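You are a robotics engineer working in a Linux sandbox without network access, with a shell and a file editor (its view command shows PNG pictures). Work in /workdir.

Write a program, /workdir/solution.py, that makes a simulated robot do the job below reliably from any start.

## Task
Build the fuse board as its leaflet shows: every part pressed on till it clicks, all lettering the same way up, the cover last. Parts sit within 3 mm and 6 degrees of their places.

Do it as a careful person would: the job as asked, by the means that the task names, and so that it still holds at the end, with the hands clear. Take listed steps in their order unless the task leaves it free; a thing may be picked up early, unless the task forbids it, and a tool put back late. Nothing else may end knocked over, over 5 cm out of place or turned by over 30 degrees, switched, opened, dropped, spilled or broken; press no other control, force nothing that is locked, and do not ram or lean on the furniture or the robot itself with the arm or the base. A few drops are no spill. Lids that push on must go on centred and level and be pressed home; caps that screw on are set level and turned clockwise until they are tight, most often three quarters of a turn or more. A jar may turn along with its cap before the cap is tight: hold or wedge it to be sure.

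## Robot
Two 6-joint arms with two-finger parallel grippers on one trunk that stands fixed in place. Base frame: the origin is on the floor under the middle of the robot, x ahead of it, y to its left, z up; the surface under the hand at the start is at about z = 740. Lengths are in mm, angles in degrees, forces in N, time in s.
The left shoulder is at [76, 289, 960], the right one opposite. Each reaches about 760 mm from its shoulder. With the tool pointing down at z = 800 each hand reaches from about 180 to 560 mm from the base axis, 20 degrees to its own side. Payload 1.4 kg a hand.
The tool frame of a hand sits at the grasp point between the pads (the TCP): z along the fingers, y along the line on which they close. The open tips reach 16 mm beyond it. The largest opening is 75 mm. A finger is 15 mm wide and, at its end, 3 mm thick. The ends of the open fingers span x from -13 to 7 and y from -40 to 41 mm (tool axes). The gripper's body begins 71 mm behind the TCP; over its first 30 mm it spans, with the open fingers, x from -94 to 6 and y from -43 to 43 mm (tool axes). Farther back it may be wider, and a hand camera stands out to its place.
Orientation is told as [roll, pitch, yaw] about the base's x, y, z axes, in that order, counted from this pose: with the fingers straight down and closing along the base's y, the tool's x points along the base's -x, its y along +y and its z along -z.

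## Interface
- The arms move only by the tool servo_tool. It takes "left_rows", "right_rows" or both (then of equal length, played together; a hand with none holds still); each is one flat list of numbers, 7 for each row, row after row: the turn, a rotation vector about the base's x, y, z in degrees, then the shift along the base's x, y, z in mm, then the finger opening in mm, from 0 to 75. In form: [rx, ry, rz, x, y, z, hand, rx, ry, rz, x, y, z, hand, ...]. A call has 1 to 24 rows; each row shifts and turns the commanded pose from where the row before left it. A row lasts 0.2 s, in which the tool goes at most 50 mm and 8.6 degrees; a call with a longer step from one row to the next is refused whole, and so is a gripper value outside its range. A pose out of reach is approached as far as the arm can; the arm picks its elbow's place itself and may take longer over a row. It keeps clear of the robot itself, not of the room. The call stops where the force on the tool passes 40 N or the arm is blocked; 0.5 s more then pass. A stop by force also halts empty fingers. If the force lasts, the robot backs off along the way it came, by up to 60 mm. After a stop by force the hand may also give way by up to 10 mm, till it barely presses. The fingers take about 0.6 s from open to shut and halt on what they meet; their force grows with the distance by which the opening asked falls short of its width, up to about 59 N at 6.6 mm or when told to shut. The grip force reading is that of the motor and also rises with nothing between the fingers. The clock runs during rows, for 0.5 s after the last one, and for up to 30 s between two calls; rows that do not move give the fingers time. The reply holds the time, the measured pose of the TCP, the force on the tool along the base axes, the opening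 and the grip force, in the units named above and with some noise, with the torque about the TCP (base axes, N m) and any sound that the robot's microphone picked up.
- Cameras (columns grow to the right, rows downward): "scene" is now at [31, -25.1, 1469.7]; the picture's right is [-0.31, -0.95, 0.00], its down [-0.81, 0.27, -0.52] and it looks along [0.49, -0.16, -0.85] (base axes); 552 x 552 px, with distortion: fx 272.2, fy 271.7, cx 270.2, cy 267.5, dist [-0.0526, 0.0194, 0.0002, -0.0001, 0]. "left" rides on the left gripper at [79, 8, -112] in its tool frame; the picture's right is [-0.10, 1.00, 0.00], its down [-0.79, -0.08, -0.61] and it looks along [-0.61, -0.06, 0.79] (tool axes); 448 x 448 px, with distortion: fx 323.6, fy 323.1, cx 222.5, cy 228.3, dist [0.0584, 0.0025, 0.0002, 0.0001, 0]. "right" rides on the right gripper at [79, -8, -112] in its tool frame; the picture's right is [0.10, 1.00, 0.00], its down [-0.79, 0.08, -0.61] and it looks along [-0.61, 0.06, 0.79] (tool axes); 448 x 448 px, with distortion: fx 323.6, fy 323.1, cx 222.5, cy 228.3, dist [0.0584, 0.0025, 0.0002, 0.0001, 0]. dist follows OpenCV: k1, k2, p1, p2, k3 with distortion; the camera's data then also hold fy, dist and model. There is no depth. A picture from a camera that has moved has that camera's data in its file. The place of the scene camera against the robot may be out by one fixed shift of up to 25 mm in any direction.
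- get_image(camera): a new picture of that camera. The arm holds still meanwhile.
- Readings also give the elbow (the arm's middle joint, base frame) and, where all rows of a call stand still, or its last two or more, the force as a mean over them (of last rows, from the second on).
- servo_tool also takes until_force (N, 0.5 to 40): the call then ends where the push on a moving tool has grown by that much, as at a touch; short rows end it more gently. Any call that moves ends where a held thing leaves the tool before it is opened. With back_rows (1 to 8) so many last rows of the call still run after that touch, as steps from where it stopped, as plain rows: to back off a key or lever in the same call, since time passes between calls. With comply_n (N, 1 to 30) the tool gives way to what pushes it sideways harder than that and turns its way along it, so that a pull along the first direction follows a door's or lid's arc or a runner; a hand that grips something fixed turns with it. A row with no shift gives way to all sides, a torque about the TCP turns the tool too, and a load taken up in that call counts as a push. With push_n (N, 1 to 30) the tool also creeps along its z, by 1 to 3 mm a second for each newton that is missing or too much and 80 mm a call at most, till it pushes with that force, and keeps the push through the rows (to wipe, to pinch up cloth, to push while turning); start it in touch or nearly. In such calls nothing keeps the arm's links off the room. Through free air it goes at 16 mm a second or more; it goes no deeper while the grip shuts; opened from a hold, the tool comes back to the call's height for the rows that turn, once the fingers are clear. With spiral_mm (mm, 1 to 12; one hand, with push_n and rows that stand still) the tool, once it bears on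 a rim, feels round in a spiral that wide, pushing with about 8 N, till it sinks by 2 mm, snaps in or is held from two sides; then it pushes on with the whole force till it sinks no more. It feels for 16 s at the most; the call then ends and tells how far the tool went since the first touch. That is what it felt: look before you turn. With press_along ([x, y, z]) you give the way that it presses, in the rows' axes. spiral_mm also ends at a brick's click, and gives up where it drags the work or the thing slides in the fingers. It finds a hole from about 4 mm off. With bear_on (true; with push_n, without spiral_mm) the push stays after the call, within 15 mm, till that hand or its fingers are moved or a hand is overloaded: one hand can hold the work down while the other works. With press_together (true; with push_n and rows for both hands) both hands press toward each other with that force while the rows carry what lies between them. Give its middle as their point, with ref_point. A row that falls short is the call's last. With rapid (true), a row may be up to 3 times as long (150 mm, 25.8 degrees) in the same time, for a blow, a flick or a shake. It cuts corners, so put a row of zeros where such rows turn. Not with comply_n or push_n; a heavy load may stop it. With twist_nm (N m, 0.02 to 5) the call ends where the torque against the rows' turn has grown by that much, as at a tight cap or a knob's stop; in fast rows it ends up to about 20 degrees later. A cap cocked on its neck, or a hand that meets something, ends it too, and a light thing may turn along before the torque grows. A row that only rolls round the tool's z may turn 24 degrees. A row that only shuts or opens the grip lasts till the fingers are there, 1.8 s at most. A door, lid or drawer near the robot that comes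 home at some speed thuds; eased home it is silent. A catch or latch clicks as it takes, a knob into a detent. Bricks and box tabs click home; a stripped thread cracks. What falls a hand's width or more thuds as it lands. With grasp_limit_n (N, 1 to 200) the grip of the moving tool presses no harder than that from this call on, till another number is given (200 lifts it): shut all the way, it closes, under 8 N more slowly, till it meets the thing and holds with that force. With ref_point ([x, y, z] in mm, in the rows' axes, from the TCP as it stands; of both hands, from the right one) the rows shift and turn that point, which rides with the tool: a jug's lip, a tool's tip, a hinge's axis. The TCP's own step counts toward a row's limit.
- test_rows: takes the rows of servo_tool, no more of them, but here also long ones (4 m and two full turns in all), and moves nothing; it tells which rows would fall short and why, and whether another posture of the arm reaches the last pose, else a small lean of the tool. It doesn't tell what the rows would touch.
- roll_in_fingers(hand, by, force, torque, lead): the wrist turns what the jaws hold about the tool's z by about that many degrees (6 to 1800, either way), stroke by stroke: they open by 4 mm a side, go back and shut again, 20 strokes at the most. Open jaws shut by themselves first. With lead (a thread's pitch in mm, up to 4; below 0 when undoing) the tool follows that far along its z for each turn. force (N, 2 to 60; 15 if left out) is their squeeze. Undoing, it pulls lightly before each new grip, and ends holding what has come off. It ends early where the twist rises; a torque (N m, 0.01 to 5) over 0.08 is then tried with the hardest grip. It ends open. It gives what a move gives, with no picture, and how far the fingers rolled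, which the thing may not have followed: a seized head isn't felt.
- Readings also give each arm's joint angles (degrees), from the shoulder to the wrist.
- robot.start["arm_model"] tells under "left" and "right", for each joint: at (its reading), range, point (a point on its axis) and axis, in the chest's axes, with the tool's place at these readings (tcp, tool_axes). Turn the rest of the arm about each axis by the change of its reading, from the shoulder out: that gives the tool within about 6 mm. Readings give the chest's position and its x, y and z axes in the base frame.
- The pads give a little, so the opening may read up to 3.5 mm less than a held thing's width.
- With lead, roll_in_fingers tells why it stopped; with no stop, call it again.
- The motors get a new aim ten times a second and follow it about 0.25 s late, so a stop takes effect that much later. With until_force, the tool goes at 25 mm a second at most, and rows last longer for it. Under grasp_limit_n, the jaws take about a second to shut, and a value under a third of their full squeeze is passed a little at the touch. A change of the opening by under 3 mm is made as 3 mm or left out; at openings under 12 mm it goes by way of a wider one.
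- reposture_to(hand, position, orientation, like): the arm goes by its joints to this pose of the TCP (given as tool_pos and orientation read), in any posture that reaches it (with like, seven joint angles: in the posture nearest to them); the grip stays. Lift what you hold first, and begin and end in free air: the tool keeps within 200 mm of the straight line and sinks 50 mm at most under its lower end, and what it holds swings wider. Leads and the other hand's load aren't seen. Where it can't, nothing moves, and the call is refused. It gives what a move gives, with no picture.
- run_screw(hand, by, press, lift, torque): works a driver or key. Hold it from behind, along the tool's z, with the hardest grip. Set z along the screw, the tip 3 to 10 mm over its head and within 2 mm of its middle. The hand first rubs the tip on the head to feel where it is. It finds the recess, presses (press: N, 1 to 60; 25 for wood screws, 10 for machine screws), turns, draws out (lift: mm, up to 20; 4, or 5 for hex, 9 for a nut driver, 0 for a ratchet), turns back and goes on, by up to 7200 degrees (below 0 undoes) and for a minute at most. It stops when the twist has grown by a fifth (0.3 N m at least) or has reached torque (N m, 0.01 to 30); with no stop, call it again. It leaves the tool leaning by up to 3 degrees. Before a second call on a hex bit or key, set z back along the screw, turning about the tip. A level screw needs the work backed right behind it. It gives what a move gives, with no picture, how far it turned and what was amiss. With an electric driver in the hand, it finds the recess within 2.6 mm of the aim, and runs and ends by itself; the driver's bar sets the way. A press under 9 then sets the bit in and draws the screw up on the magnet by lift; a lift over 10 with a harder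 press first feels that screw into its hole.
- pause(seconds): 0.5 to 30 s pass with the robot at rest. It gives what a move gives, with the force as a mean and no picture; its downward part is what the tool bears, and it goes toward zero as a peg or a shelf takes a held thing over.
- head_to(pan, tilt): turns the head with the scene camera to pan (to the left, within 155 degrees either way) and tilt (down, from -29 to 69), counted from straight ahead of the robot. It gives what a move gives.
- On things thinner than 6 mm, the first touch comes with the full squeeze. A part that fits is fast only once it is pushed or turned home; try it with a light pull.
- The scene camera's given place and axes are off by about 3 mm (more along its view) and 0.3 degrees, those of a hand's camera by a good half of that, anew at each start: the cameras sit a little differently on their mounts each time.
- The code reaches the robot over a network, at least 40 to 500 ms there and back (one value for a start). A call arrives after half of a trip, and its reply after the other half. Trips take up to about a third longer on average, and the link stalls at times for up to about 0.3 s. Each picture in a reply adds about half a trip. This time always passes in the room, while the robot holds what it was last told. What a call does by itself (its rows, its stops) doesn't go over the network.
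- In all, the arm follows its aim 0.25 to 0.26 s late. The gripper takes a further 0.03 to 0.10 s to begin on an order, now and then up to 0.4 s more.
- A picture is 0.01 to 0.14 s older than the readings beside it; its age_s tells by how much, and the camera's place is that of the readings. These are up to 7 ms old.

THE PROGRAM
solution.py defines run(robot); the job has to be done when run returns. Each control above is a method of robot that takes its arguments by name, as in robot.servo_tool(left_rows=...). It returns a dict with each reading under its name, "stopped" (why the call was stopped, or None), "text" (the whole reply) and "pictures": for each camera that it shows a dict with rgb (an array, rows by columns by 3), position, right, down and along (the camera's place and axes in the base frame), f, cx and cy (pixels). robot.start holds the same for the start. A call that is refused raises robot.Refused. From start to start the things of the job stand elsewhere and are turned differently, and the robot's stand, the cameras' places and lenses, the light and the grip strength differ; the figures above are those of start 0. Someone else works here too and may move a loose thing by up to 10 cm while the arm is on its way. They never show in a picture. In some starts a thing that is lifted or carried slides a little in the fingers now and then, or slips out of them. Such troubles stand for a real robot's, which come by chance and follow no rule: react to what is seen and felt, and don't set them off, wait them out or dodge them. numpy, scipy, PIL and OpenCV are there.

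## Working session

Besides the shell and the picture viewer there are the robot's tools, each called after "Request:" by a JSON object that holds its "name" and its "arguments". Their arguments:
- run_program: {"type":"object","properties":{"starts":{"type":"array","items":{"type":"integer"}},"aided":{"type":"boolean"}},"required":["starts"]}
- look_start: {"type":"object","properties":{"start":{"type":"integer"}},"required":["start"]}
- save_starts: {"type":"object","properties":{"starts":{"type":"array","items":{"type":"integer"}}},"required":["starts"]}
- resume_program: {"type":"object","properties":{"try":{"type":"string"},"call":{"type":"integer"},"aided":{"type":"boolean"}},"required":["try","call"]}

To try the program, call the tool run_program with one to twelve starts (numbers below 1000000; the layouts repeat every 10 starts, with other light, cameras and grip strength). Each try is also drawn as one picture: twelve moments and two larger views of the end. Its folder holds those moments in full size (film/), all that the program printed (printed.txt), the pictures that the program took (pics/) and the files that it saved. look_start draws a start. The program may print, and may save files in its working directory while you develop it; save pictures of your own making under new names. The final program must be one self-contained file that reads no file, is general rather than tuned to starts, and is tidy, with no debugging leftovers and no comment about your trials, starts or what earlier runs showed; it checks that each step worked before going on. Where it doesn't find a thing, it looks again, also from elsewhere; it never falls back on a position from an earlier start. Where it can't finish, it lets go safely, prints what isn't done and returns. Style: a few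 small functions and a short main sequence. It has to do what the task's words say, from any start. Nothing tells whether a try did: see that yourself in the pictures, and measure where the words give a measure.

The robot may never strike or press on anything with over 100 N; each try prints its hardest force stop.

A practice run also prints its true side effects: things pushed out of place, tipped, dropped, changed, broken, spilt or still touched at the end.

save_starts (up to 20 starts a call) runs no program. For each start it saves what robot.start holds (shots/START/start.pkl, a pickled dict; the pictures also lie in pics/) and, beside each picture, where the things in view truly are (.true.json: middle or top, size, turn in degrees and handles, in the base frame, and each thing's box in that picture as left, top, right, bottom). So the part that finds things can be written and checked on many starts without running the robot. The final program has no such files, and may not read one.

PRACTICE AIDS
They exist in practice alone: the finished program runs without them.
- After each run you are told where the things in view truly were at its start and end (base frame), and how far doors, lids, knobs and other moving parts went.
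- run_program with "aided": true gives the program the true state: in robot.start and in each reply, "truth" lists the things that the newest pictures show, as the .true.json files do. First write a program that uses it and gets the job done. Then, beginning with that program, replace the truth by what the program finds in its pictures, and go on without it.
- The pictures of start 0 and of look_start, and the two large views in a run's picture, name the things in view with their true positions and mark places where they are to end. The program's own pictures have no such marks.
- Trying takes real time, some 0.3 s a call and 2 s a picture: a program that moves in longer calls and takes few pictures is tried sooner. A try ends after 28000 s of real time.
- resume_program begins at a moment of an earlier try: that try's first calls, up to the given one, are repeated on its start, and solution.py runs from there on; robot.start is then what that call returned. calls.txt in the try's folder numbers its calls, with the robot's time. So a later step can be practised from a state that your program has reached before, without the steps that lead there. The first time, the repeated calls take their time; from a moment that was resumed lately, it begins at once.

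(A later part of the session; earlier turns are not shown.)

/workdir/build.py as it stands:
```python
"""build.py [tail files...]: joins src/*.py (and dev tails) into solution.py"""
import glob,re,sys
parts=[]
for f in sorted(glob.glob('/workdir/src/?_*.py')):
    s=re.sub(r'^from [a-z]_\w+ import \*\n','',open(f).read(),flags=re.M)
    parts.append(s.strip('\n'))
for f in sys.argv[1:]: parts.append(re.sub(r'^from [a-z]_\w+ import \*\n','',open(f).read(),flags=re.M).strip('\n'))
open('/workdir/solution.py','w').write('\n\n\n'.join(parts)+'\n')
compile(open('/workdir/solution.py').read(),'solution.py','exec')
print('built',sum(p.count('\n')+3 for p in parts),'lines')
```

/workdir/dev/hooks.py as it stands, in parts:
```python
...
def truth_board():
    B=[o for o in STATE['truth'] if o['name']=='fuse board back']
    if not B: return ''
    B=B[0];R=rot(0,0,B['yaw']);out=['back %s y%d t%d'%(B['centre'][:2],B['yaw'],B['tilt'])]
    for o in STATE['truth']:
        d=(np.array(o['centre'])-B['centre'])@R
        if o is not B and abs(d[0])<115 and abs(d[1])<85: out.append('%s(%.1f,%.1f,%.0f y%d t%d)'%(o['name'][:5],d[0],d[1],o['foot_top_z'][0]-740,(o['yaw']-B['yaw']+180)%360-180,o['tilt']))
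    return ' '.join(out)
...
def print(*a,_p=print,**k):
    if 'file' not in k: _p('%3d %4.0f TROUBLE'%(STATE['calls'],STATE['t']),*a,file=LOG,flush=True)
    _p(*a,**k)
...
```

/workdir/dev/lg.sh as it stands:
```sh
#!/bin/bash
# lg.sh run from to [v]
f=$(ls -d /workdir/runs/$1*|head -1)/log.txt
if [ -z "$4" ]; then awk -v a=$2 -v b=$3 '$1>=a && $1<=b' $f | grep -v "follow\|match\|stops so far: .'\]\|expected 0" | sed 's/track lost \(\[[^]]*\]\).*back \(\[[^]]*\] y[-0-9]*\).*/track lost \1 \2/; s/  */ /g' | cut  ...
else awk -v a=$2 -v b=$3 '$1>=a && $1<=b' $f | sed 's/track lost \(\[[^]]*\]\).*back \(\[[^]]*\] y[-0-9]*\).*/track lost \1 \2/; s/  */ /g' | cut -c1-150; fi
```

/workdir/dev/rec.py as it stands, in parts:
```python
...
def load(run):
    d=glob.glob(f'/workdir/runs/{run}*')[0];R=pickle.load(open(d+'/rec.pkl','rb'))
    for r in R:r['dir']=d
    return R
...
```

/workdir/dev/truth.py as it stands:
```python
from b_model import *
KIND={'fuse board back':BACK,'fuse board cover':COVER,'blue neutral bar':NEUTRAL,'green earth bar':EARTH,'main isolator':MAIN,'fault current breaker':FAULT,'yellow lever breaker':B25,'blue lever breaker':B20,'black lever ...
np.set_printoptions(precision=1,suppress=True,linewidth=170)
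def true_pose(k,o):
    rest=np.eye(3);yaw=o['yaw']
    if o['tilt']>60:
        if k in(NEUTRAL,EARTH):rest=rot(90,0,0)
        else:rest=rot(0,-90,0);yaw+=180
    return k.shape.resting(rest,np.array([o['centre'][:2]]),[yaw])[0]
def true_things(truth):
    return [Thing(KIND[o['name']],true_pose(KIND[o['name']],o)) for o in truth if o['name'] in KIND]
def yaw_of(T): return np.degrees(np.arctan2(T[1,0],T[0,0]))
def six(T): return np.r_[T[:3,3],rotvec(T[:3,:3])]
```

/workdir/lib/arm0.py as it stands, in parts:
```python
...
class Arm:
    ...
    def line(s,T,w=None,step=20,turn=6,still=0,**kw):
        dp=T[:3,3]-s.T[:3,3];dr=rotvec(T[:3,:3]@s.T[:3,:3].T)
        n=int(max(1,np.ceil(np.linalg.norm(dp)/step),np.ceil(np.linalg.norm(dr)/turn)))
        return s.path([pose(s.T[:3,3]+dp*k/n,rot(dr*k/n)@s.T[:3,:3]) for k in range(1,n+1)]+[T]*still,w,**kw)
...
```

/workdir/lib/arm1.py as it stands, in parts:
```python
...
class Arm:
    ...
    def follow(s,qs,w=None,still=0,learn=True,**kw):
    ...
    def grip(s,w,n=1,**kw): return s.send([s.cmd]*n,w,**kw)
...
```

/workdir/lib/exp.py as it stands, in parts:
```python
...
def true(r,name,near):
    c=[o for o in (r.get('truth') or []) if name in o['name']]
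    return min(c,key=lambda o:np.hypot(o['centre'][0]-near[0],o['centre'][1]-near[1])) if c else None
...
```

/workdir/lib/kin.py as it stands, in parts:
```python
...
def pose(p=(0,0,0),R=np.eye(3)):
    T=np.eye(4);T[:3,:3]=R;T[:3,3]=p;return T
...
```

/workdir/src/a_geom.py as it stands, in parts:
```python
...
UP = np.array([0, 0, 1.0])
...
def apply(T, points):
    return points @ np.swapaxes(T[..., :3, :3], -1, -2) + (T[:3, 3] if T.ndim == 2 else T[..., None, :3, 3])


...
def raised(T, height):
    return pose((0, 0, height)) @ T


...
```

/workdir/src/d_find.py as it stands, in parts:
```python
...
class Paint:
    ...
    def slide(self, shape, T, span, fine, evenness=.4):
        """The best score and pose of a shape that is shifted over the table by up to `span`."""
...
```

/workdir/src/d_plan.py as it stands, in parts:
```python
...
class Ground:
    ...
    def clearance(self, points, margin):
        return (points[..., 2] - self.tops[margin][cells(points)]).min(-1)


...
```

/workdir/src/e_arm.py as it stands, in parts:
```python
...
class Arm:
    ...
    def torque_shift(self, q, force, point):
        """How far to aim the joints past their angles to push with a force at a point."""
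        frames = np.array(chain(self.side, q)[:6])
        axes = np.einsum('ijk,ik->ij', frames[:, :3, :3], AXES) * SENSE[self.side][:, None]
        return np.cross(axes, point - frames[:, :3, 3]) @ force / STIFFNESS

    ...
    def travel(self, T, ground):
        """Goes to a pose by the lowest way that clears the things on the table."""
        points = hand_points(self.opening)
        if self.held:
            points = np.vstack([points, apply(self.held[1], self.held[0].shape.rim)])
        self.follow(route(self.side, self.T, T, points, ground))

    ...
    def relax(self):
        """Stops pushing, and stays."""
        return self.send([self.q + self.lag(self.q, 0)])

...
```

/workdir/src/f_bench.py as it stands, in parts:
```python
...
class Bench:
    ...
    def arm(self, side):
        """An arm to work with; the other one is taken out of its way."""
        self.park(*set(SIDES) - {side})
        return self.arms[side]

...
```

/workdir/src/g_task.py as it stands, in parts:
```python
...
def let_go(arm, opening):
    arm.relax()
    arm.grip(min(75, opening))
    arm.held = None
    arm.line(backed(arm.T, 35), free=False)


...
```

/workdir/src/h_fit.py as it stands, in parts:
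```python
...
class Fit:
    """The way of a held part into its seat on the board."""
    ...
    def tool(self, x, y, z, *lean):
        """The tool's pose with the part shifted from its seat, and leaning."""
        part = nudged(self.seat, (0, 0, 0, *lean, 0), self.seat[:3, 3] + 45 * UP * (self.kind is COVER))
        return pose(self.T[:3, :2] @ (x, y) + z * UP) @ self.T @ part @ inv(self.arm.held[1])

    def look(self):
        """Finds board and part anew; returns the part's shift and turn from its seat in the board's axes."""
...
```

```bash
cd /workdir; dev/lg.sh 036_start21 531 606 v | head -110
```

```text
531 1089 follow 4 0 r - err [-1.1 0.6 -0.8] [ 0.08 -0.07 0.3 -0.14 -0. -0.03] F [-0.6, 0.2, -4.3]
531 1089 -> None
532 1093 follow 17 1 r - err [ 1.7 1.2 -1. ] [ 0.65 -0.3 0.46 -0.62 0.34 0.45] F [5.1, -3.3, 3.7]
534 1094 track lost [] [473.0, -192.0] y-94
534 1094 PICK cover [ 366.2 -461.8] right y 0.0 lean 0
535 1098 follow 13 1 r - err [-2.7 1.3 -1.7] [-0.04 -0.26 0.87 -0.26 -0.08 0.05] F [-7.1, 3.1, -1.5]
536 1098 match cover 0.66 [ 2. 6.1 -0.9 0. 0.4 -1.9] pic 536
536 1098 expected 0.49
536 1098 identify cover 0.48 [ 367. -453.9 771. ] off [0.8 7.8] yaw 104 up 1.00 ['fuse board [364.0, -456.0] y-75 t0 z740.0'] pic 536
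537 1101 follow 5 1 r - err [ 0.8 -1.2 2.4] [-0.09 -0.09 -0.48 0.42 0.05 0.04] F [-0.6, -1.6, 3.0]
538 1101 match cover 0.61 [-1.7 -0.1 -0.9 -0.7 -0.1 -0.1] pic 538
539 1104 follow 7 0 r - err [ 0.3 -1. 1.5] [-0.09 -0.08 -0.27 0.29 0.04 -0.07] F [0.2, -1.2, 3.7]
541 1106 follow 3 1 r cover err [ 1.3 -0.2 1.6] [ 0.04 -0.2 -0.1 -0.06 -0.04 0.03] F [-0.9, -0.5, -4.7]
542 1106 match cover 0.59 [-0.2 1.2 -0.5 -0.2 0.1 0.1] pic 542
542 1106 held w 5.6 [ 0.9 1.2 1.1 -0.2 0.2 0.1]
542 1106 INSERT cover q [ 23.1 35. 96. 48.7 89.9 -67. ]
544 1116 follow 23 1 r cover err [-1.3 -0.1 -0.9] [-0.03 -0.53 0.95 -0.74 -0.23 -0.25] F [0.7, -0.4, 1.0]
545 1116 match board109 0.57 [-4.3 0.5 -1.4 0.3 0.9 -4.3] pic 545
545 1116 match cover 0.78 [-0.4 -0.1 -0.3 0.5 0.9 -0.1] pic 545
545 1116 off [-3. 5.5 75.9 6.5 0.9 4.6] [473.0, -192.0] y-94 t 0) fuse (-2.2,2.9,78 y-175 t6)
546 1118 follow 2 1 r cover err [-2.3 -1.6 -1.8] [-0.05 -0.59 1.29 -0.82 0.06 -0.24] F [-8.2, -3.0, -2.7]
547 1120 follow 5 1 r cover err [-1.4 -1.7 -1.1] [-0.15 -0.3 0.73 -0.47 0.04 -0.04] F [1.0, 0.6, 1.5]
548 1120 match board109 0.53 [-0.4 -0.6 0.4 -0.2 0.5 -0.7] pic 548
548 1120 match cover 0.69 [-0.3 0.3 0.5 0.1 0.2 0.1] pic 548
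548 1120 off [ 1.1 -0. 29.8 5.6 1.5 0.4] [473.0, -192.0] y-94 t 0) fuse (2.2,-2.9,32 y-179 t5)
549 1124 follow 16 0 r cover err [ 4.1 -1.4 8.1] [ 0.06 -1.28 0.12 -0.21 1.14 0.21] F [1.0, 2.5, 5.7]
550 1124 match board109 0.58 [-0.5 -0.3 1. -0.2 0.4 -0.1] pic 550
550 1124 match cover 0.83 [-0.3 0. 0.4 0.4 -0.5 0.1] pic 550
550 1124 off [-0.4 1.6 0.3 1.2 0.5 -0.1] [473.0, -192.0] y-94 t t0) fuse (0.9,1.1,13 y-180 t0)
551 1126 follow 1 0 r cover err [ 9.9 -0.3 18.4] [ 0.01 -2.14 -1.2 0.99 1.41 0.06] F [0.2, 2.0, 11.2]
552 1127 follow 1 0 r cover err [13.6 -0.6 24.4] [ 0.01 -2.8 -1.68 1.42 1.96 -0.13] F [0.1, 1.4, 14.4]
553 1128 follow 1 0 r cover err [17.2 -0.6 30.5] [ 0.06 -3.55 -2.07 1.75 2.55 0.14] F [1.2, 2.0, 16.3]
554 1130 follow 1 0 r cover err [20.9 -1.2 35.9] [ 0.01 -4.34 -2.23 1.86 3.06 -0.1 ] F [0.6, 2.3, 19.7]
555 1131 follow 1 0 r cover err [24.7 -1.3 41.6] [ 0.04 -5.14 -2.47 2.01 3.69 0.15] F [0.2, 2.2, 21.5]
556 1132 follow 1 0 r cover err [27. -2.2 46.1] [ 0.03 -6.01 -2.3 2.11 4.19 -0.15] F [1.1, 1.8, 25.6]
557 1134 follow 1 0 r cover err [31. -2.5 51.7] [ 0.03 -6.83 -2.52 2.25 4.83 0.07] F [-1.7, 1.1, 26.8]
558 1136 follow 1 0 r cover err [34.3 -2.8 53.9] [ 0.04 -7.1 -2.81 2.41 5.33 -0.11] F [-3.9, -0.3, 27.4]
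559 1137 follow 1 0 r cover err [38.3 -2.9 59.1] [ 0.02 -7.98 -2.92 2.46 5.87 0.09] F [-0.4, 1.6, 32.5]
561 1141 follow 6 0 r cover err [-3.2 -1.9 -3.1] [-0.08 -0.09 0.94 -0.4 -0. -0.09] F [-0.6, 0.3, -5.2]
562 1142 follow 2 1 r cover err [-0.8 -1.2 -1.5] [-0.12 -0.18 0.65 -0.55 -0.01 -0.1 ] F [7.6, 3.0, -2.4]
563 1142 match board109 0.61 [0.1 1.3 1.3 0.1 0.1 0.3] pic 563
563 1142 match cover 0.66 [ 0.3 -0.7 -0.5 -1.4 0.2 -0. ] pic 563
563 1142 off [ 4.5 -1.4 27.6 3.8 1.2 -0.3] [473.0, -192.0] y-94 t 0) fuse (6.2,-2.6,37 y-180 t3)
564 1147 follow 16 0 r cover err [ 4.4 -1.8 6.1] [-0.2 -1.03 0.13 -0.41 0.7 -0.04] F [0.6, 1.3, 4.4]
565 1147 match board109 0.56 [-1. -1.5 -1.3 0.1 -0.2 -0.3] pic 565
565 1147 match cover 0.79 [-0.2 0.4 0.4 0.9 0.1 0.1] pic 565
565 1147 off [-0.6 1.4 0.5 0.9 -0. 0. ] [473.0, -192.0] y-94 t 0) fuse (-0.1,1.0,13 y-180 t0)
566 1148 follow 1 0 r cover err [10.2 -0.3 18. ] [-0.02 -2.13 -1.14 0.83 1.38 0.12] F [0.9, 1.1, 10.1]
567 1149 follow 1 0 r cover err [14. -0.8 24. ] [-0.07 -2.9 -1.45 1.06 1.9 -0.12] F [1.2, 2.8, 15.1]
568 1150 follow 1 0 r cover err [17.3 -0.7 29.1] [ 0.01 -3.58 -1.67 1.14 2.51 0.17] F [1.1, 1.0, 17.7]
569 1152 follow 1 0 r cover err [21.4 -1.4 35. ] [-0.07 -4.38 -1.96 1.38 3.03 -0.1 ] F [0.4, 0.9, 19.7]
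570 1153 follow 1 0 r cover err [24.7 -0.9 41.1] [ 0.11 -5.38 -1.98 1.4 3.73 0.21] F [1.2, 0.8, 22.3]
571 1155 follow 1 0 r cover err [27.6 -2.8 45.7] [-0.07 -6.09 -2.1 1.73 4.3 0.03] F [-0.3, 2.0, 25.0]
572 1156 follow 1 0 r cover err [32.9 -2.4 51.3] [-0.01 -6.87 -2.42 1.72 4.95 -0.09] F [-1.8, 0.3, 26.2]
573 1158 follow 1 0 r cover err [34.7 -3.1 54.6] [ 0.03 -7.39 -2.52 2.06 5.52 0.05] F [-1.1, -0.5, 27.7]
574 1160 follow 1 0 r cover err [38.8 -2.8 58.9] [ 0.11 -7.88 -3.01 2.45 6.13 -0.06] F [-1.0, -0.6, 30.0]
576 1163 follow 6 0 r cover err [-2.8 -0.9 -1.8] [ 0.03 -0.05 0.55 -0.06 -0. 0.02] F [-0.6, -0.3, -6.0]
577 1164 follow 2 1 r cover err [-0.3 -0.6 0.9] [-0.02 -0.14 0.01 0.18 0.09 -0.14] F [8.2, 3.6, -3.2]
578 1164 match board109 0.55 [ 0.2 1.5 0.1 -0.1 -0.5 0.4] pic 578
578 1164 match cover 0.67 [ 0.2 0.1 -0.1 0.2 0.8 -0.2] pic 578
578 1164 off [ 4.2 -0.7 31.7 4.8 0.6 -0.1] [473.0, -192.0] y-94 t 0) fuse (4.2,-2.7,37 y-180 t3)
579 1169 follow 16 0 r cover err [ 4.2 -1.9 7.1] [-0.03 -1.17 0.17 -0.33 1.07 0.13] F [-0.3, 0.6, 4.6]
580 1169 match board109 0.59 [-1.3 -1.7 0.3 -0.7 0.1 -0.4] pic 580
580 1169 match cover 0.81 [-0.2 -0.1 -0.4 -0.1 -0.4 0.2] pic 580
580 1169 off [-1.6 1.4 0.2 0.3 0.8 0. ] [473.0, -192.0] y-94 t 0) fuse (-0.1,1.0,13 y-180 t0)
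581 1170 follow 1 0 r cover err [ 9.6 -0.2 17.9] [ 0.03 -2.15 -1.08 0.85 1.36 0.07] F [1.8, 2.0, 9.8]
582 1171 follow 1 0 r cover err [13.3 -0.5 23.8] [ 0.05 -2.87 -1.43 1.13 1.93 -0.09] F [1.6, 1.7, 13.7]
583 1173 follow 1 0 r cover err [17.1 -1. 29.6] [ 0.01 -3.6 -1.78 1.39 2.5 0.09] F [1.3, 2.3, 17.3]
584 1174 follow 1 0 r cover err [20.8 -1.4 35. ] [-0.04 -4.37 -1.98 1.53 2.99 -0.04] F [0.8, 2.8, 21.0]
585 1175 follow 1 0 r cover err [24.6 -1.3 40.8] [-0.01 -5.24 -2.15 1.63 3.51 -0.09] F [-0.8, 2.2, 21.5]
586 1177 follow 1 0 r cover err [27.3 -1.9 45.6] [ 0.02 -6.03 -2.17 1.75 4.13 0.15] F [0.4, 1.1, 23.1]
587 1178 follow 1 0 r cover err [30.9 -2.3 50.9] [ 0.03 -6.87 -2.3 1.92 4.7 -0.02] F [-0.4, 1.8, 25.9]
588 1180 follow 1 0 r cover err [34. -2.9 53.6] [-0.02 -7.22 -2.58 2.15 5.19 -0.07] F [-1.8, 0.6, 27.5]
589 1182 follow 1 0 r cover err [38. -3. 58.3] [-0.02 -7.89 -2.88 2.41 5.71 -0.05] F [-2.3, -0.2, 31.3]
591 1185 follow 6 0 r cover err [-3.3 -1.6 -2.4] [ 0. -0.29 1.1 -0.53 0.09 -0.01] F [-0.4, -0.1, -6.0]
592 1186 follow 2 1 r cover err [ 0.2 -2. 0.9] [-0.31 -0.23 0.12 0.05 -0.06 -0.26] F [7.6, 2.8, -1.2]
593 1186 match board109 0.55 [ 0.2 2. 0.3 0.4 -0.3 0.5] pic 593
593 1186 match cover 0.66 [ 0.2 0.1 -0.3 0.1 0.8 -0.2] pic 593
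593 1186 off [ 7.1 0.4 32. 5. 0.3 -0.4] [473.0, -192.0] y-94 t 0) fuse (7.1,-1.5,39 y-180 t4)
594 1191 follow 16 0 r cover err [ 4.6 -2.4 6.2] [-0.08 -0.99 0.13 -0.43 1.19 0.08] F [0.1, 1.8, 5.6]
595 1191 match board109 0.56 [-0.7 -2.3 -0.5 -0. 0.6 -0.5] pic 595
595 1191 match cover 0.82 [-0.2 0.1 -0.2 0.1 -0.4 0.2] pic 595
595 1191 off [-0.8 1.7 0.5 1.1 0.1 0.2] [473.0, -192.0] y-94 t 0) fuse (-0.1,1.0,13 y-180 t0)
596 1192 follow 1 0 r cover err [10.4 0.2 18.7] [-0. -2.16 -1.29 0.96 1.27 0.24] F [0.6, 0.4, 10.2]
597 1194 follow 1 0 r cover err [13.7 -0.3 24.1] [ 0. -3.14 -1.11 0.71 1.84 0.07] F [3.6, 1.7, 15.6]
598 1195 follow 1 0 r cover err [17.5 -0.5 30.5] [-0. -3.85 -1.62 1.21 2.37 -0.03] F [0.7, 1.0, 15.1]
599 1196 follow 1 0 r cover err [21.5 -0.7 35.4] [-0. -4.51 -1.91 1.32 2.95 -0.01] F [-1.6, 1.0, 19.2]
600 1197 follow 1 0 r cover err [25.2 -0.8 41.1] [ 0.02 -5.3 -2.18 1.55 3.52 0.03] F [1.2, 1.7, 21.7]
601 1199 follow 1 0 r cover err [29.3 -0.9 47. ] [ 0.04 -6.07 -2.54 1.86 4.09 0.06] F [-0.4, 0.6, 24.0]
602 1201 follow 1 0 r cover err [32.5 -1.7 51.8] [-0.04 -6.82 -2.7 2.12 4.58 -0.01] F [-1.1, 1.3, 25.3]
603 1202 follow 1 0 r cover err [35.6 -2.5 53.8] [-0.08 -7.03 -3.01 2.36 5.11 -0.06] F [-3.2, 1.3, 28.7]
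604 1204 follow 1 0 r cover err [39.3 -1.6 59.1] [ 0.08 -7.77 -3.37 2.71 5.64 -0.08] F [-2.4, -1.0, 29.6]
606 1207 follow 6 0 r cover err [-1.9 -0.9 -3.1] [ 0. 0.35 0.25 -0.02 0.05 -0.02] F [-0.3, -0.1, -6.5]
606 1207 TROUBLE the cover does not click
606 1207 PUT [ 366.2 -461.8 740. ] yaw 106
```

```bash
cd /workdir; for r in 21 28 29 27; do echo == $r; grep -B0 -A1 "snap\|pop" runs/036_start$r/log.txt | grep -v "^--" | sed 's/  */ /g; s/err.*F/F/' | cut -c1-130 | paste - - | cut -c1-220; done; python3 -c "
import json
d=json.load(open('/workdir/shots/1/pics/000_scene.true.json'));print([o for o in (d if isinstance(d,list) else d['things']) if 'cover' in o['name'] or 'back' in o['name']])"
```

```text
== 21
103 261 !! servo_tool ['heard: snap'] None	103 261 follow 1 0 r blue F [-3.5, -0.9, 16.7]
171 390 !! servo_tool ['heard: snap'] None	171 390 follow 1 0 r green F [2.5, -0.6, 18.6]
231 501 !! servo_tool ['heard: snap'] None	231 501 follow 1 0 r main F [6.6, 2.1, 19.6]
280 602 !! servo_tool ['heard: snap'] None	280 602 follow 1 0 r fault F [3.3, -1.3, 22.7]
307 650 !! servo_tool ['heard: snap'] None	307 650 follow 1 0 r yello F [2.7, -0.5, 18.8]
356 751 !! servo_tool ['heard: snap'] None	356 751 follow 1 0 r blue F [1.6, -2.3, 18.9]
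385 806 !! servo_tool ['heard: snap'] None	385 806 follow 1 0 r black F [5.4, -0.4, 26.3]
430 892 !! servo_tool ['heard: snap'] None	430 892 follow 1 0 r black F [1.5, 0.1, 21.3]
479 990 !! servo_tool ['heard: snap'] None	479 990 follow 1 0 r green F [0.1, -1.6, 26.6]
528 1084 !! servo_tool ['heard: snap'] None	528 1084 follow 1 0 r green F [1.0, -1.0, 25.3]
== 28
132 325 !! servo_tool ['heard: snap'] None	132 325 follow 1 0 r blue F [3.9, 3.5, 22.4]
204 463 !! servo_tool ['heard: snap'] None	204 463 follow 1 0 r green F [4.2, -0.6, 26.5]
266 588 !! servo_tool ['heard: snap'] None	266 588 follow 1 0 r main F [4.3, 2.4, 23.7]
314 687 !! servo_tool ['heard: snap'] None	314 687 follow 1 0 r fault F [2.7, -1.5, 22.3]
460 980 !! servo_tool ['heard: snap, pop'] None	460 980 follow 1 0 r yello F [1.4, 3.0, 27.9]
461 981 !! servo_tool ['heard: snap'] None	463 984 follow 4 0 r - F [-0.2, -0.3, -3.8]
503 1068 !! servo_tool ['heard: snap'] None	503 1068 follow 1 0 r blue F [3.7, 1.2, 15.8]
550 1166 !! servo_tool ['heard: snap'] None	550 1166 follow 1 0 r black F [-1.2, -2.0, 24.6]
595 1255 !! servo_tool ['heard: snap'] None	595 1255 follow 1 0 r black F [-1.3, -1.6, 20.6]
644 1356 !! servo_tool ['heard: snap'] None	644 1356 follow 1 0 r green F [-0.8, -1.3, 26.4]
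687 1440 !! servo_tool ['heard: snap'] None	687 1440 follow 1 0 r green F [-3.3, -2.8, 16.8]
== 29
200 376 !! servo_tool ['heard: snap'] None	200 376 follow 1 0 r blue F [-0.3, -0.2, 19.7]
263 495 !! servo_tool ['heard: snap'] None	263 495 follow 1 0 r green F [1.4, -0.6, 17.6]
311 582 !! servo_tool ['heard: snap'] None	311 582 follow 1 0 r main F [0.6, 2.6, 28.1]
376 710 !! servo_tool ['heard: snap, pop'] None	376 710 follow 1 0 r fault F [-0.6, -1.2, 28.2]
377 711 !! servo_tool ['heard: snap'] None	379 714 follow 4 0 r - F [-0.3, -1.2, -3.7]
422 796 !! servo_tool ['heard: snap'] None	422 796 follow 1 0 r yello F [2.7, 3.5, 21.0]
471 889 !! servo_tool ['heard: snap'] None	471 889 follow 1 0 r blue F [-0.2, 0.2, 27.4]
514 981 !! servo_tool ['heard: snap'] None	514 981 follow 1 0 r black F [3.5, 3.2, 14.3]
563 1072 !! servo_tool ['heard: snap'] None	563 1072 follow 1 0 r black F [1.4, 2.2, 26.9]
611 1168 !! servo_tool ['heard: snap'] None	611 1168 follow 1 0 r green F [-0.6, 2.4, 24.9]
658 1255 !! servo_tool ['heard: snap'] None	658 1255 follow 1 0 r green F [-5.3, -1.8, 23.0]
790 1470 !! servo_tool ['heard: pop, pop'] None	790 1470 follow 6 0 r cover F [0.4, 1.0, -12.3]
791 1471 !! servo_tool ['heard: snap, snap'] None	791 1471 follow 3 1 r cover F [-7.3, -0.9, -11.5]
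812 1507 !! servo_tool ['heard: pop, pop'] None	813 1510 follow 37 1 r cover F [0.6, 0.8, 1.1]
== 27
149 351 !! servo_tool ['heard: snap'] None	149 351 follow 1 0 r blue F [5.4, 2.5, 17.3]
292 640 !! servo_tool ['heard: snap'] None	292 640 follow 1 0 r green F [4.0, -0.2, 19.8]
339 730 !! servo_tool ['heard: snap'] None	339 730 follow 1 0 r main F [8.8, 3.7, 29.1]
407 869 !! servo_tool ['heard: snap, pop'] None	407 869 follow 1 0 r fault F [3.2, -0.2, 21.2]
408 870 !! servo_tool ['heard: snap'] None	410 873 follow 4 0 r - F [-0.3, 0.8, -3.7]
454 966 !! servo_tool ['heard: snap'] None	454 966 follow 1 0 r yello F [8.1, 2.1, 24.3]
520 1112 !! servo_tool ['heard: snap'] None	520 1112 follow 1 0 r blue F [2.9, 1.3, 21.3]
545 1162 !! servo_tool ['heard: snap'] None	545 1162 follow 1 0 r black F [5.6, -0.8, 14.5]
612 1300 !! servo_tool ['heard: snap'] None	612 1300 follow 1 0 r black F [5.3, 1.3, 29.6]
[{'name': 'fuse board back', 'centre': [473.0, -194.0, 752.0], 'size': [218.0, 162.0, 24.0], 'yaw': -92.0, 'tilt': 0, 'foot_top_z': [740.0, 764.0], 'box': [223, 237, 297, 292]}, {'name': 'fuse board cover', 'centre': [364.0, -456.0, 771.0], 'size': [218.0, 162.0, 63.0], 'yaw': -75.0, 'tilt': 0, 'foot_top_z': [740.0, 803.0], 'box': [300, 226, 379, 295]}]
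```

```bash
cd /workdir; cat > dev/x3.py <<'EOF'
def cov(): return truth_board().split(' ',1)[-1][:22]+truth_board()[-30:]
def insert(bench,arm,goal):
    fit, ground = Fit(bench, arm, goal), bench.ground()
    start = fit.way[0, :5]
    above = start + (0, 0, max(10, 8 - ground.clearance(apply(goal, arm.held[0].shape.rim), 16) - start[2]), 0, 0)
    arm.travel(fit.tool(*above), ground)
    fit.look()
    arm.line(fit.tool(*above))
    arm.line(fit.tool(*start))
    fit.look()
    fit.slide(fit.way)
    print('in',fit.look(),cov())
    let_go(arm,20)
    arm.grip(0);arm.look();print('let go',cov(),[o for o in STATE['truth'] if 'cover' in o['name']])
    R=arm.T[:3,:3];B=fit.T
    for x,y in (0,-33),(0,33),(95,0),(-95,0):
        p=apply(B,np.array([x,y,59.]))
        T=pose(p+17*UP,R)
        arm.line(raised(arm.T,15));arm.line(raised(T,40));arm.line(raised(T,5));arm.line(raised(T,-5),free=False)
        q=arm.q
        for force in range(9,45,3):
            try: told=arm.follow([q+arm.torque_shift(q,-force*UP,apply(arm.T,np.array([0,0,17.])))],False)
            except Trouble as t: print(t);break
            if 'snap' in told: break
        print(x,y,force,arm.reply['right_ft_force'],'snap' in told);arm.look();print(cov())
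        arm.relax();arm.line(raised(arm.T,20))
        if 'snap' in told: break
    arm.look();print(cov())
    raise SystemExit
EOF
echo "036_start21 542" > dev/resume.txt; python3 build.py dev/truth.py dev/x3.py dev/hooks.py; cat runs/036_start21/calls.txt | sed -n 538,545p | cut -c1-150
```

```text
built 1426 lines
538 1101.0 s get_image
539 1103.5 s servo_tool
540 1104.8 s servo_tool
541 1106.5 s servo_tool
542 1106.6 s get_image
543 1112.3 s servo_tool
544 1116.1 s servo_tool
545 1116.2 s get_image
```

Request:
{"name": "resume_program", "arguments": {"try": "036_start21", "call": 542, "aided": true}}

```text
start 21: the program ran to its end; ended at 1144 s after 25 calls; force stops 0; side effects: none; picture: runs/037_start21/film.png
truly, at the start (base frame, mm): fuse board back middle [473.0, -194.0, 752.0], turned -92.0 degrees; blue neutral bar middle [498.0, -413.0, 746.0], turned 82.0 degrees; green earth bar middle [554.0, 128.0, 746.0], turned 30.0 degrees; main isolator middle [630.0, -574.0, 758.0], turned 95.0 degrees; fault current breaker middle [590.0, -383.0, 758.0], turned 140.0 degrees; yellow lever breaker middle [361.0, 28.0, 778.0], turned -103.0 degrees; blue lever breaker middle [501.0, 53.0, 778.0], turned -99.0 degrees; black lever breaker middle [606.0, -44.0, 778.0], turned -73.0 degrees; black lever breaker middle [466.0, -6.0, 778.0], turned -79.0 degrees; green lever breaker middle [691.0, 60.0, 778.0], turned -64.0 degrees; green lever breaker middle [340.0, 114.0, 778.0], turned -104.0 degrees; fuse board cover middle [364.0, -456.0, 771.0], turned -75.0 degrees; screw foot middle [405.0, 360.0, 766.0], turned -90.0 degrees; screw foot middle [405.0, 280.0, 766.0], turned -90.0 degrees; screw foot middle [485.0,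 360.0, 766.0], turned -90.0 degrees; thick pine block middle [445.0, 320.0, 753.0], turned -90.0 degrees
truly, at the end (base frame, mm): fuse board back middle [473.0, -192.0, 752.0], turned -94.0 degrees; green earth bar middle [530.0, -241.0, 757.0], turned -95.0 degrees; main isolator middle [478.0, -120.0, 783.0], turned -93.0 degrees; fault current breaker middle [476.0, -156.0, 783.0], turned -94.0 degrees; yellow lever breaker middle [474.0, -183.0, 783.0], turned -94.0 degrees; blue lever breaker middle [473.0, -201.0, 783.0], turned -94.0 degrees; black lever breaker middle [470.0, -237.0, 783.0], turned -94.0 degrees; black lever breaker middle [472.0, -219.0, 783.0], turned -94.0 degrees; green lever breaker middle [468.0, -273.0, 783.0], turned -95.0 degrees; green lever breaker middle [469.0, -255.0, 783.0], turned -95.0 degrees; fuse board cover middle [473.0, -192.0, 784.0], turned 86.0 degrees; screw foot middle [405.0, 360.0, 766.0], turned -90.0 degrees; screw foot middle [405.0, 280.0, 766.0], turned -90.0 degrees; thick pine block middle [445.0, 320.0, 753.0], turned -90.0 degrees; screw foot middle [485.0, 360.0, 766.0], turned -90.0 degrees; fuse board leaflet middle [801.0, -217.0, 873.0], turned -98.0 degrees
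in [-0.4  1.5  0.2  1.   0.1 -0. ] [473.0, -192.0] y-94 t0) fuse (-0.1,1.0,13 y-180 t0)
let go [473.0, -192.0] y-94 t0) fuse (-0.1,1.0,13 y-180 t0) [{'name': 'fuse board cover', 'centre': [474.0, -192.0, 785.0], 'size': [218.0, 162.0, 63.0], 'yaw': 86.0, 'tilt': 0, 'foot_top_z': [753.0, 816.0]}]
0 -33 18 [1.2, 1.9, 21.6] True
[473.0, -192.0] y-94 tt0) fuse (0.0,0.0,12 y-180 t0)
[473.0, -192.0] y-94 tt0) fuse (0.0,0.0,12 y-180 t0)
calls 567 t 1143.5 cpu 1
```

```bash
cd /workdir; for r in 21 23 25 27 28 29; do echo == $r; grep "TROUBLE\|\*\* moved" runs/036_start$r/log.txt | sed 's/  */ /g' | cut -c1-140; done
```

```text
== 21
142 341 ** moved yellow lever breaker [ 361. 28. 778. -103. 0.] -> [ 352. 33. 778. -112. 2.]
606 1207 TROUBLE the cover does not click
687 1346 TROUBLE the cover does not click
769 1480 TROUBLE the cover does not click
814 1558 TROUBLE the cover does not click
820 1574 TROUBLE Not fitted: cover
820 1574 TROUBLE calls 820 t 1574.3 cpu 114
== 23
 13 37 ** moved fuse board cover [ 346. -449. 771. -83. 0.] -> [ 317. -373. 771. -86. 0.]
 54 158 TROUBLE the right arm stopped: stopped in row 6 (right hand): the held thing left the tool; the commanded pose is now the measured o
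129 320 TROUBLE the left arm stopped: stopped in row 7 (left hand): the held thing left the tool; the commanded pose is now the measured one
153 377 ** moved yellow lever breaker [ 369. 36. 778. -100. 0.] -> [ 373. 40. 779. -101. 5.]
153 377 TROUBLE the right arm stopped: stopped in row 7 (right hand): the arm was blocked; the commanded pose is now the measured one
154 383 ** moved yellow lever breaker [ 373. 40. 779. -101. 5.] -> [ 376. 38. 778. -101. 0.]
188 457 ** moved black lever breaker [430. -12. 778. -95. 0.] -> [434. -12. 778. -97. 0.]
189 459 TROUBLE the grip on the blue neutral bar failed
194 470 TROUBLE Not fitted: blue neutral bar, green earth bar, main isolator, fault current breaker, yellow breaker, blue breaker, black bre
194 470 TROUBLE calls 194 t 469.8 cpu 46
== 25
486 1028 TROUBLE the left arm stopped: stopped in row 9 (left hand): the held thing left the tool; the commanded pose is now the measured on
523 1104 TROUBLE the left arm stopped: stopped in row 1 (left hand): the arm was blocked; the commanded pose is now the measured one
524 1110 ** moved fuse board back [ 448. -150. 752. 114. 0.] -> [ 545. 111. 791. -160. 21.]
525 1114 ** moved fuse board back [ 545. 111. 791. -160. 21.] -> [ 567. 259. 752. -121. 0.]
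563 1204 TROUBLE the grip on the green breaker failed
575 1228 TROUBLE the grip on the green breaker failed
583 1244 TROUBLE the green breaker is not as expected
584 1251 TROUBLE Not fitted: green breaker, cover
584 1251 TROUBLE calls 584 t 1251.2 cpu 118
== 27
137 333 ** moved fuse board back [ 474. -161. 755. -74. 2.] -> [ 472. -162. 752. -74. 0.]
158 371 TROUBLE the green earth bar is not as expected
216 480 TROUBLE the green earth bar does not click
228 509 TROUBLE the green earth bar is not as expected
330 717 ** moved fuse board back [ 472. -162. 752. -74. 0.] -> [ 477. -158. 752. -75. 0.]
421 900 TROUBLE the right arm stopped: stopped in row 6 (right hand): the held thing left the tool; the commanded pose is now the measured o
467 996 TROUBLE the grip on the blue breaker failed
475 1015 TROUBLE the blue breaker is not as expected
557 1188 ** moved fuse board leaflet [ 787. -229. 873. -83. 0.] -> [ 792. -230. 873. -84. 0.]
557 1188 TROUBLE the grip on the black breaker failed
624 1327 TROUBLE the grip on the green breaker failed
634 1349 TROUBLE the green breaker is not as expected
657 1408 TROUBLE the green breaker is not as expected
671 1445 TROUBLE the right arm stopped: stopped in row 7 (right hand): the held thing left the tool; the commanded pose is now the measured 
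676 1456 TROUBLE Not fitted: green breaker, green breaker, cover
676 1456 TROUBLE calls 676 t 1455.7 cpu 159
== 28
 64 174 TROUBLE the blue neutral bar is not where it should be
259 578 ** moved fuse board back [ 409. -131. 752. -85. 0.] -> [ 410. -126. 752. -85. 0.]
343 744 ** moved fuse board back [ 410. -126. 752. -85. 0.] -> [ 412. -122. 752. -84. 0.]
370 786 TROUBLE the yellow breaker does not click
387 826 TROUBLE the left arm stopped: stopped in row 5 (left hand): the held thing left the tool; the commanded pose is now the measured one
408 873 TROUBLE the grip on the yellow breaker failed
760 1561 ** moved fuse board back [ 412. -122. 752. -84. 0.] -> [ 416. -121. 752. -83. 0.]
765 1570 TROUBLE the cover does not click
847 1710 TROUBLE the cover does not click
864 1745 TROUBLE the grip on the cover failed
877 1769 TROUBLE the grip on the cover failed
881 1778 TROUBLE Not fitted: cover
881 1778 TROUBLE calls 881 t 1777.6 cpu 149
== 29
 75 181 ** moved fuse board back [ 470. -194. 752. 89. 0.] -> [ 441. -187. 752. 89. 0.]
112 250 ** moved fuse board back [ 441. -187. 752. 89. 0.] -> [ 444. -185. 752. 90. 0.]
157 309 ** moved fuse board back [ 444. -185. 752. 90. 0.] -> [ 449. -183. 752. 90. 0.]
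169 323 TROUBLE the blue neutral bar does not click
259 492 ** moved fuse board back [ 449. -183. 752. 90. 0.] -> [ 454. -182. 752. 89. 0.]
367 699 ** moved fuse board back [ 454. -182. 752. 89. 0.] -> [ 450. -184. 752. 88. 0.]
737 1376 TROUBLE the cover does not click
790 1470 ** moved fuse board back [ 450. -184. 752. 88. 0.] -> [ 448. -187. 752. 89. 0.]
791 1471 ** moved fuse board back [ 448. -187. 752. 89. 0.] -> [ 449. -187. 758. 89. 4.]
793 1476 ** moved fuse board back [ 449. -187. 758. 89. 4.] -> [ 449. -189. 752. 90. 0.]
796 1479 ** moved fuse board back [ 449. -189. 752. 90. 0.] -> [ 450. -189. 757. 90. 3.]
797 1480 ** moved fuse board back [ 450. -189. 757. 90. 3.] -> [ 451. -189. 762. 90. 7.]
799 1485 ** moved fuse board back [ 451. -189. 762. 90. 7.] -> [ 449. -192. 753. 91. 1.]
811 1501 ** moved fuse board back [ 449. -192. 753. 91. 1.] -> [ 451. -193. 757. 91. 3.]
811 1501 TROUBLE the cover does not click
812 1507 ** moved fuse board back [ 451. -193. 757. 91. 3.] -> [ 456. -199. 752. 93. 0.]
857 1587 TROUBLE the cover does not click
902 1666 TROUBLE the cover does not click
910 1684 TROUBLE Not fitted: cover
910 1684 TROUBLE calls 910 t 1683.6 cpu 140
```

```bash
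cd /workdir; dev/lg.sh 036_start23 44 60 v; echo; dev/lg.sh 036_start23 120 135 v; echo; dev/lg.sh 036_start25 478 492 v; echo;  dev/lg.sh 036_start27 412 426 v; echo; dev/lg.sh 036_start27 662 675 v; echo; dev/lg.sh 036_start28 378 392 v
```

```text
 44 134 identify black breaker 0.76 [547.6 2.5 784.4] off [-7.9 7.4] yaw -80 up 1.00 ['black lever [545.0, -7.0] y-82 t0 z740.0'] pic 44
 45 141 follow 19 1 r - err [-0.5 1.3 -0.3] [ 0.23 -0.19 0.28 -0.01 0.11 0.13] F [6.1, -2.5, 1.9]
 47 142 track lost [] [448.0, -156.0] y164
 47 142 PICK back [ 454.5 -155.1] right y 0.0 lean 0
 48 148 follow 18 1 r - err [ 1.1 4.7 -0.2] [ 0.25 0.39 -0.6 -0.04 -0.78 0.06] F [-5.0, -1.3, 1.1]
 49 148 match back 0.72 [-7.6 5.5 -2.9 1.7 -4.4 0.6] pic 49
 49 148 expected 0.57
 49 148 identify back 0.56 [ 453.6 -147.1 749. ] off [-0.9 8. ] yaw 165 up 1.00 ['fuse board [448.0, -156.0] y164 t0 z740.0'] pic 49
 50 151 follow 6 1 r - err [-0.9 -2.4 -0.5] [-0.32 0.22 -0.23 0.6 -0.06 0.22] F [8.3, 2.2, -3.5]
 51 151 match back 0.70 [ 2.3 1.7 3.6 -0.1 -0.3 0.1] pic 51
 52 154 follow 6 0 r - err [ 0.4 -2.4 2.6] [-0.27 -0.68 0.56 -0.22 0.1 -0.24] F [-0.1, -1.0, 3.2]
 54 158 !! servo_tool ['stopped in row 6 (right hand): the held thing left the tool; the commanded pose is now the measured one'] stopped in row 6 (ri
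 54 158 TROUBLE the right arm stopped: stopped in row 6 (right hand): the held thing left the tool; the commanded pose is now the measured one
 54 158 let_go [ 454.1 -151.1 804. ] [-0.1, -0.4, -1.1]
 57 162 follow 4 0 r - err [-0.3 -0.5 -0. ] [-0.05 -0.09 0.17 -0.07 -0.02 -0.15] F [0.1, 0.1, -4.0]
 58 167 follow 18 1 r - err [0.1 0.2 0.5] [ 0.11 -0.74 0.51 -0.59 0.08 0.01] F [5.8, -2.4, 2.3]
 60 168 track lost [] [450.0, -160.0] y164

121 307 follow 27 1 l - err [ 3.1 -1.9 -3.8] [-0.32 2.13 -2.88 1.7 -0.38 -0.18] F [-0.1, 0.1, 2.1]
122 307 match blue neutral bar 0.58 [ -2.8 -11.7 1. -0.7 -1.6 -4.1] pic 122
122 307 expected 0.51
122 307 identify blue neutral bar 0.51 [347.5 -35.8 755.6] off [ -0.2 -12.4] yaw 156 up 1.00 ['blue neutra [344.0, -28.0] y158 t0 z740.0'] pic 122
123 311 follow 5 1 l - err [ 6.3 1.5 -4. ] [-1.11 1.64 -2.17 1.15 -0.88 -0.1 ] F [0.9, -1.0, 1.7]
124 311 match blue neutral bar 0.61 [-1.7 -3. 2.2 -0.5 0.2 0.1] pic 124
125 313 follow 5 0 l - err [ 7.2 0.2 -0.6] [-0.95 1.46 -2.71 1.72 -0.49 -0.15] F [-0.1, 0.3, 3.7]
127 317 follow 3 1 l blue err [ 4. -4.3 -3.9] [-0.11 2.22 -3.19 1.42 -0.03 0.09] F [0.0, 0.1, -4.1]
128 317 match blue neutral bar 0.61 [-0.9 -0.6 -0.7 -0.2 0.2 0.3] pic 128
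128 317 held w 55.2 [-3.9 -0.6 -1.5 -0.2 0.4 0.3]
128 317 PUT [323. -53.4 740. ] yaw -173
129 320 !! servo_tool ['stopped in row 7 (left hand): the held thing left the tool; the commanded pose is now the measured one'] stopped in row 7 (lef
129 320 TROUBLE the left arm stopped: stopped in row 7 (left hand): the held thing left the tool; the commanded pose is now the measured one
129 320 let_go [341. -49. 790.9] [-0.3, -0.6, -0.9]
132 324 follow 4 0 l - err [-0.5 0.8 -1.3] [-0. -0.52 1.24 -0.99 0.04 0. ] F [-0.2, 0.6, -3.9]
134 332 follow 28 1 l - err [-1.7 -0.9 -2.6] [ 0.2 -0.32 0.95 -0.48 0.33 -0.3 ] F [5.3, 3.8, 1.9]

478 1016 follow 20 1 l - err [-0.2 -1.1 -0.5] [-0.06 -0.11 0.18 -0.26 -0.51 -0.12] F [0.3, 1.0, 3.8]
479 1016 match green breaker 0.59 [ 2.6 2.3 -3.9 1.4 0.7 -0.1] pic 479
479 1016 expected 0.60
479 1016 identify green breaker 0.60 [363.4 209.7 774.2] off [1.4 4.9] yaw -71 up 1.00 ['green lever [364.0, 205.0] y-72 t0 z740.0'] pic 479
480 1020 follow 6 1 l - err [-0.3 0. 0.1] [-0.05 -0.2 0.24 -0.18 -0.13 -0.08] F [0.9, 1.0, 3.2]
481 1020 match green breaker 0.50 [-0.3 1. 0.9 0.3 0.1 -0. ] pic 481
482 1022 follow 6 0 l - err [-0.4 -0.7 1. ] [ 0.07 -0.27 0.1 -0.01 -0.08 0.34] F [-0.3, 0.2, 3.1]
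484 1025 follow 3 1 l green err [ 2.3 -0.3 2.4] [-0.12 -0.44 -0.07 -0.2 -0.03 -0.13] F [0.1, 1.0, -5.4]
485 1025 match green breaker 0.45 [-0.2 0.1 -0.1 -0. 0.4 0.4] pic 485
485 1025 held w 44.3 [ 0.4 0.1 0.9 -0. 0.6 0.4]
485 1025 PUT [320.2 62.5 740. ] yaw -34
486 1028 !! servo_tool ['stopped in row 9 (left hand): the held thing left the tool; the commanded pose is now the measured one'] stopped in row 9 (le
486 1028 TROUBLE the left arm stopped: stopped in row 9 (left hand): the held thing left the tool; the commanded pose is now the measured one
486 1028 let_go [338.9 102.2 838.4] [-0.1, 0.6, -0.3]
489 1032 follow 4 0 l - err [-0. 0.5 -1.3] [-0.07 0.49 -0.35 0.37 -0.03 -0.07] F [0.2, 1.2, -4.5]
491 1039 follow 23 1 l - err [-0.8 0.7 -0.5] [-0.09 -0.07 0.18 -0.12 0. -0.89] F [5.8, 2.4, 3.2]

412 882 follow 20 1 r - err [-1.8 1.7 -0.4] [ 0.14 -0.65 0.74 -0.2 0.08 -0.16] F [4.9, -3.0, 1.8]
414 883 track lost [] [475.0, -157.0] y-75
414 883 PICK yellow breaker [459.9 -20.3] right y 7.5 lean 8
415 889 follow 21 1 r - err [-1.5 1.5 -1.2] [ 0.23 -0.02 0.3 -0.2 -0.03 0.13] F [-8.3, -3.9, -0.6]
416 889 match yellow breaker 0.59 [-0.4 4.4 2.6 2.8 -1.6 -0.3] pic 416
416 889 expected 0.49
416 889 identify yellow breaker 0.49 [462.5 -11. 781.3] off [2.5 9.3] yaw -86 up 1.00 ['yellow leve [456.0, -19.0] y-83 t0 z740.0'] pic 416
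417 893 follow 5 1 r - err [ 1.7 -1. 2.1] [-0.14 -0.15 -0.24 0.22 0.14 0.16] F [1.0, -0.9, 2.9]
418 893 match yellow breaker 0.57 [0.1 2.5 0.2 0.3 0.3 0.4] pic 418
419 896 follow 7 0 r - err [ 2.1 -2.2 0.2] [-0.27 -0.11 0.11 -0.18 0.22 0.16] F [1.6, -0.6, 2.7]
421 900 !! servo_tool ['stopped in row 6 (right hand): the held thing left the tool; the commanded pose is now the measured one'] stopped in row 6 (ri
421 900 TROUBLE the right arm stopped: stopped in row 6 (right hand): the held thing left the tool; the commanded pose is now the measured one
421 900 let_go [466. -18.6 845.1] [-0.1, 0.2, 0.0]
424 904 follow 4 0 r - err [-0.4 -1.1 -0.5] [-0.09 0.2 -0.3 0.49 0.04 -0.25] F [-0.7, 0.1, -3.8]
425 909 follow 21 1 r - err [ 1.5 -0.2 1.1] [ 0.26 0.55 -0.76 0.5 0.14 0.16] F [5.6, -2.6, 1.9]

663 1432 follow 25 1 r - err [-1.5 -2.2 -4.1] [-0.15 0.36 0.19 0.12 -0.23 -0.03] F [0.7, 0.6, 3.1]
664 1432 match green breaker 0.63 [-3.4 15.3 8.3 4.9 0.3 -1.7] pic 664
664 1432 expected 0.52
664 1432 identify green breaker 0.50 [469.8 74.2 760. ] off [-1.8 19.3] yaw 90 up -0.04 ['green lever [467.0, 59.0] y30 t90 z740.0'] pic 664
665 1436 follow 5 1 r - err [-1.7 -0.9 -1.7] [ 0.03 0.1 -0.02 0.44 -0.08 -0.02] F [-5.9, -4.0, 3.1]
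666 1436 match green breaker 0.54 [0. 1.7 2.7 0.1 0. 0.5] pic 666
667 1439 follow 6 0 r - err [-2.8 -0.1 0. ] [ 0.14 -0.29 0.45 0.03 -0.17 0.09] F [-6.7, -4.7, 2.5]
669 1442 follow 3 1 r green err [ 2.1 -0.1 1.8] [-0.17 -0.21 0.26 -0.67 -0.03 -0.1 ] F [-1.0, -0.1, -5.3]
670 1442 match green breaker 0.53 [ 1.7 0.2 -1.8 -0.5 0. -0.2] pic 670
670 1442 held w 44.3 [-0.2 0.2 -0.3 -0.5 -0.2 -0.2]
670 1442 PUT [394.5 25.7 740. ] yaw -35
671 1445 !! servo_tool ['stopped in row 7 (right hand): the held thing left the tool; the commanded pose is now the measured one'] stopped in row 7 (r
671 1445 TROUBLE the right arm stopped: stopped in row 7 (right hand): the held thing left the tool; the commanded pose is now the measured one
671 1445 let_go [441.4 49.1 841.2] [0.4, 0.2, 1.1]
674 1449 follow 4 0 r - err [2.8 0.1 0. ] [-0.25 0.43 -0.7 0.29 -0.05 0.2 ] F [6.6, 5.3, -0.8]

379 806 track lost [] [414.0, -121.0] y-84
379 806 PICK yellow breaker [262. 75.3] left x 7.5 lean 8
381 816 follow 24 1 l - err [-1.2 -2.1 1. ] [ 0.27 -0.28 0.11 -0.16 -0.22 0.38] F [-5.6, 5.5, -0.2]
382 816 match yellow breaker 0.70 [-4.3 -5.8 1. -1.8 -2. -3.3] pic 382
382 816 expected 0.77
382 816 identify yellow breaker 0.76 [261.4 66.8 778.9] off [-0.6 -8.5] yaw -107 up 1.00 ['yellow leve [262.0, 79.0] y-107 t0 z740.0'] pic 382
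383 820 follow 5 1 l - err [0.5 1.5 0.8] [-0.13 -0.24 0.12 0.12 0.29 0.14] F [0.9, 0.9, 3.0]
384 820 match yellow breaker 0.63 [ 0.4 -1.9 0.7 0. -0.2 -0.1] pic 384
385 822 follow 6 0 l - err [1.8 0.1 1. ] [-0.33 -0.07 -0.19 0.1 -0.15 0.05] F [0.9, 1.0, 4.0]
387 826 !! servo_tool ['stopped in row 5 (left hand): the held thing left the tool; the commanded pose is now the measured one'] stopped in row 5 (lef
387 826 TROUBLE the left arm stopped: stopped in row 5 (left hand): the held thing left the tool; the commanded pose is now the measured one
387 826 let_go [261.3 65.5 838.8] [-0.5, 0.2, 0.4]
390 830 follow 4 0 l - err [-0.3 1.3 -0.3] [-0.1 -0.18 0.33 -0.14 0.01 -0.2 ] F [0.1, -0.5, -3.3]
392 837 follow 25 1 l - err [ 0.3 -0.3 2.3] [ 0.12 -0.42 -0.19 0.09 0.03 0.02] F [1.4, -0.9, -3.1]
```

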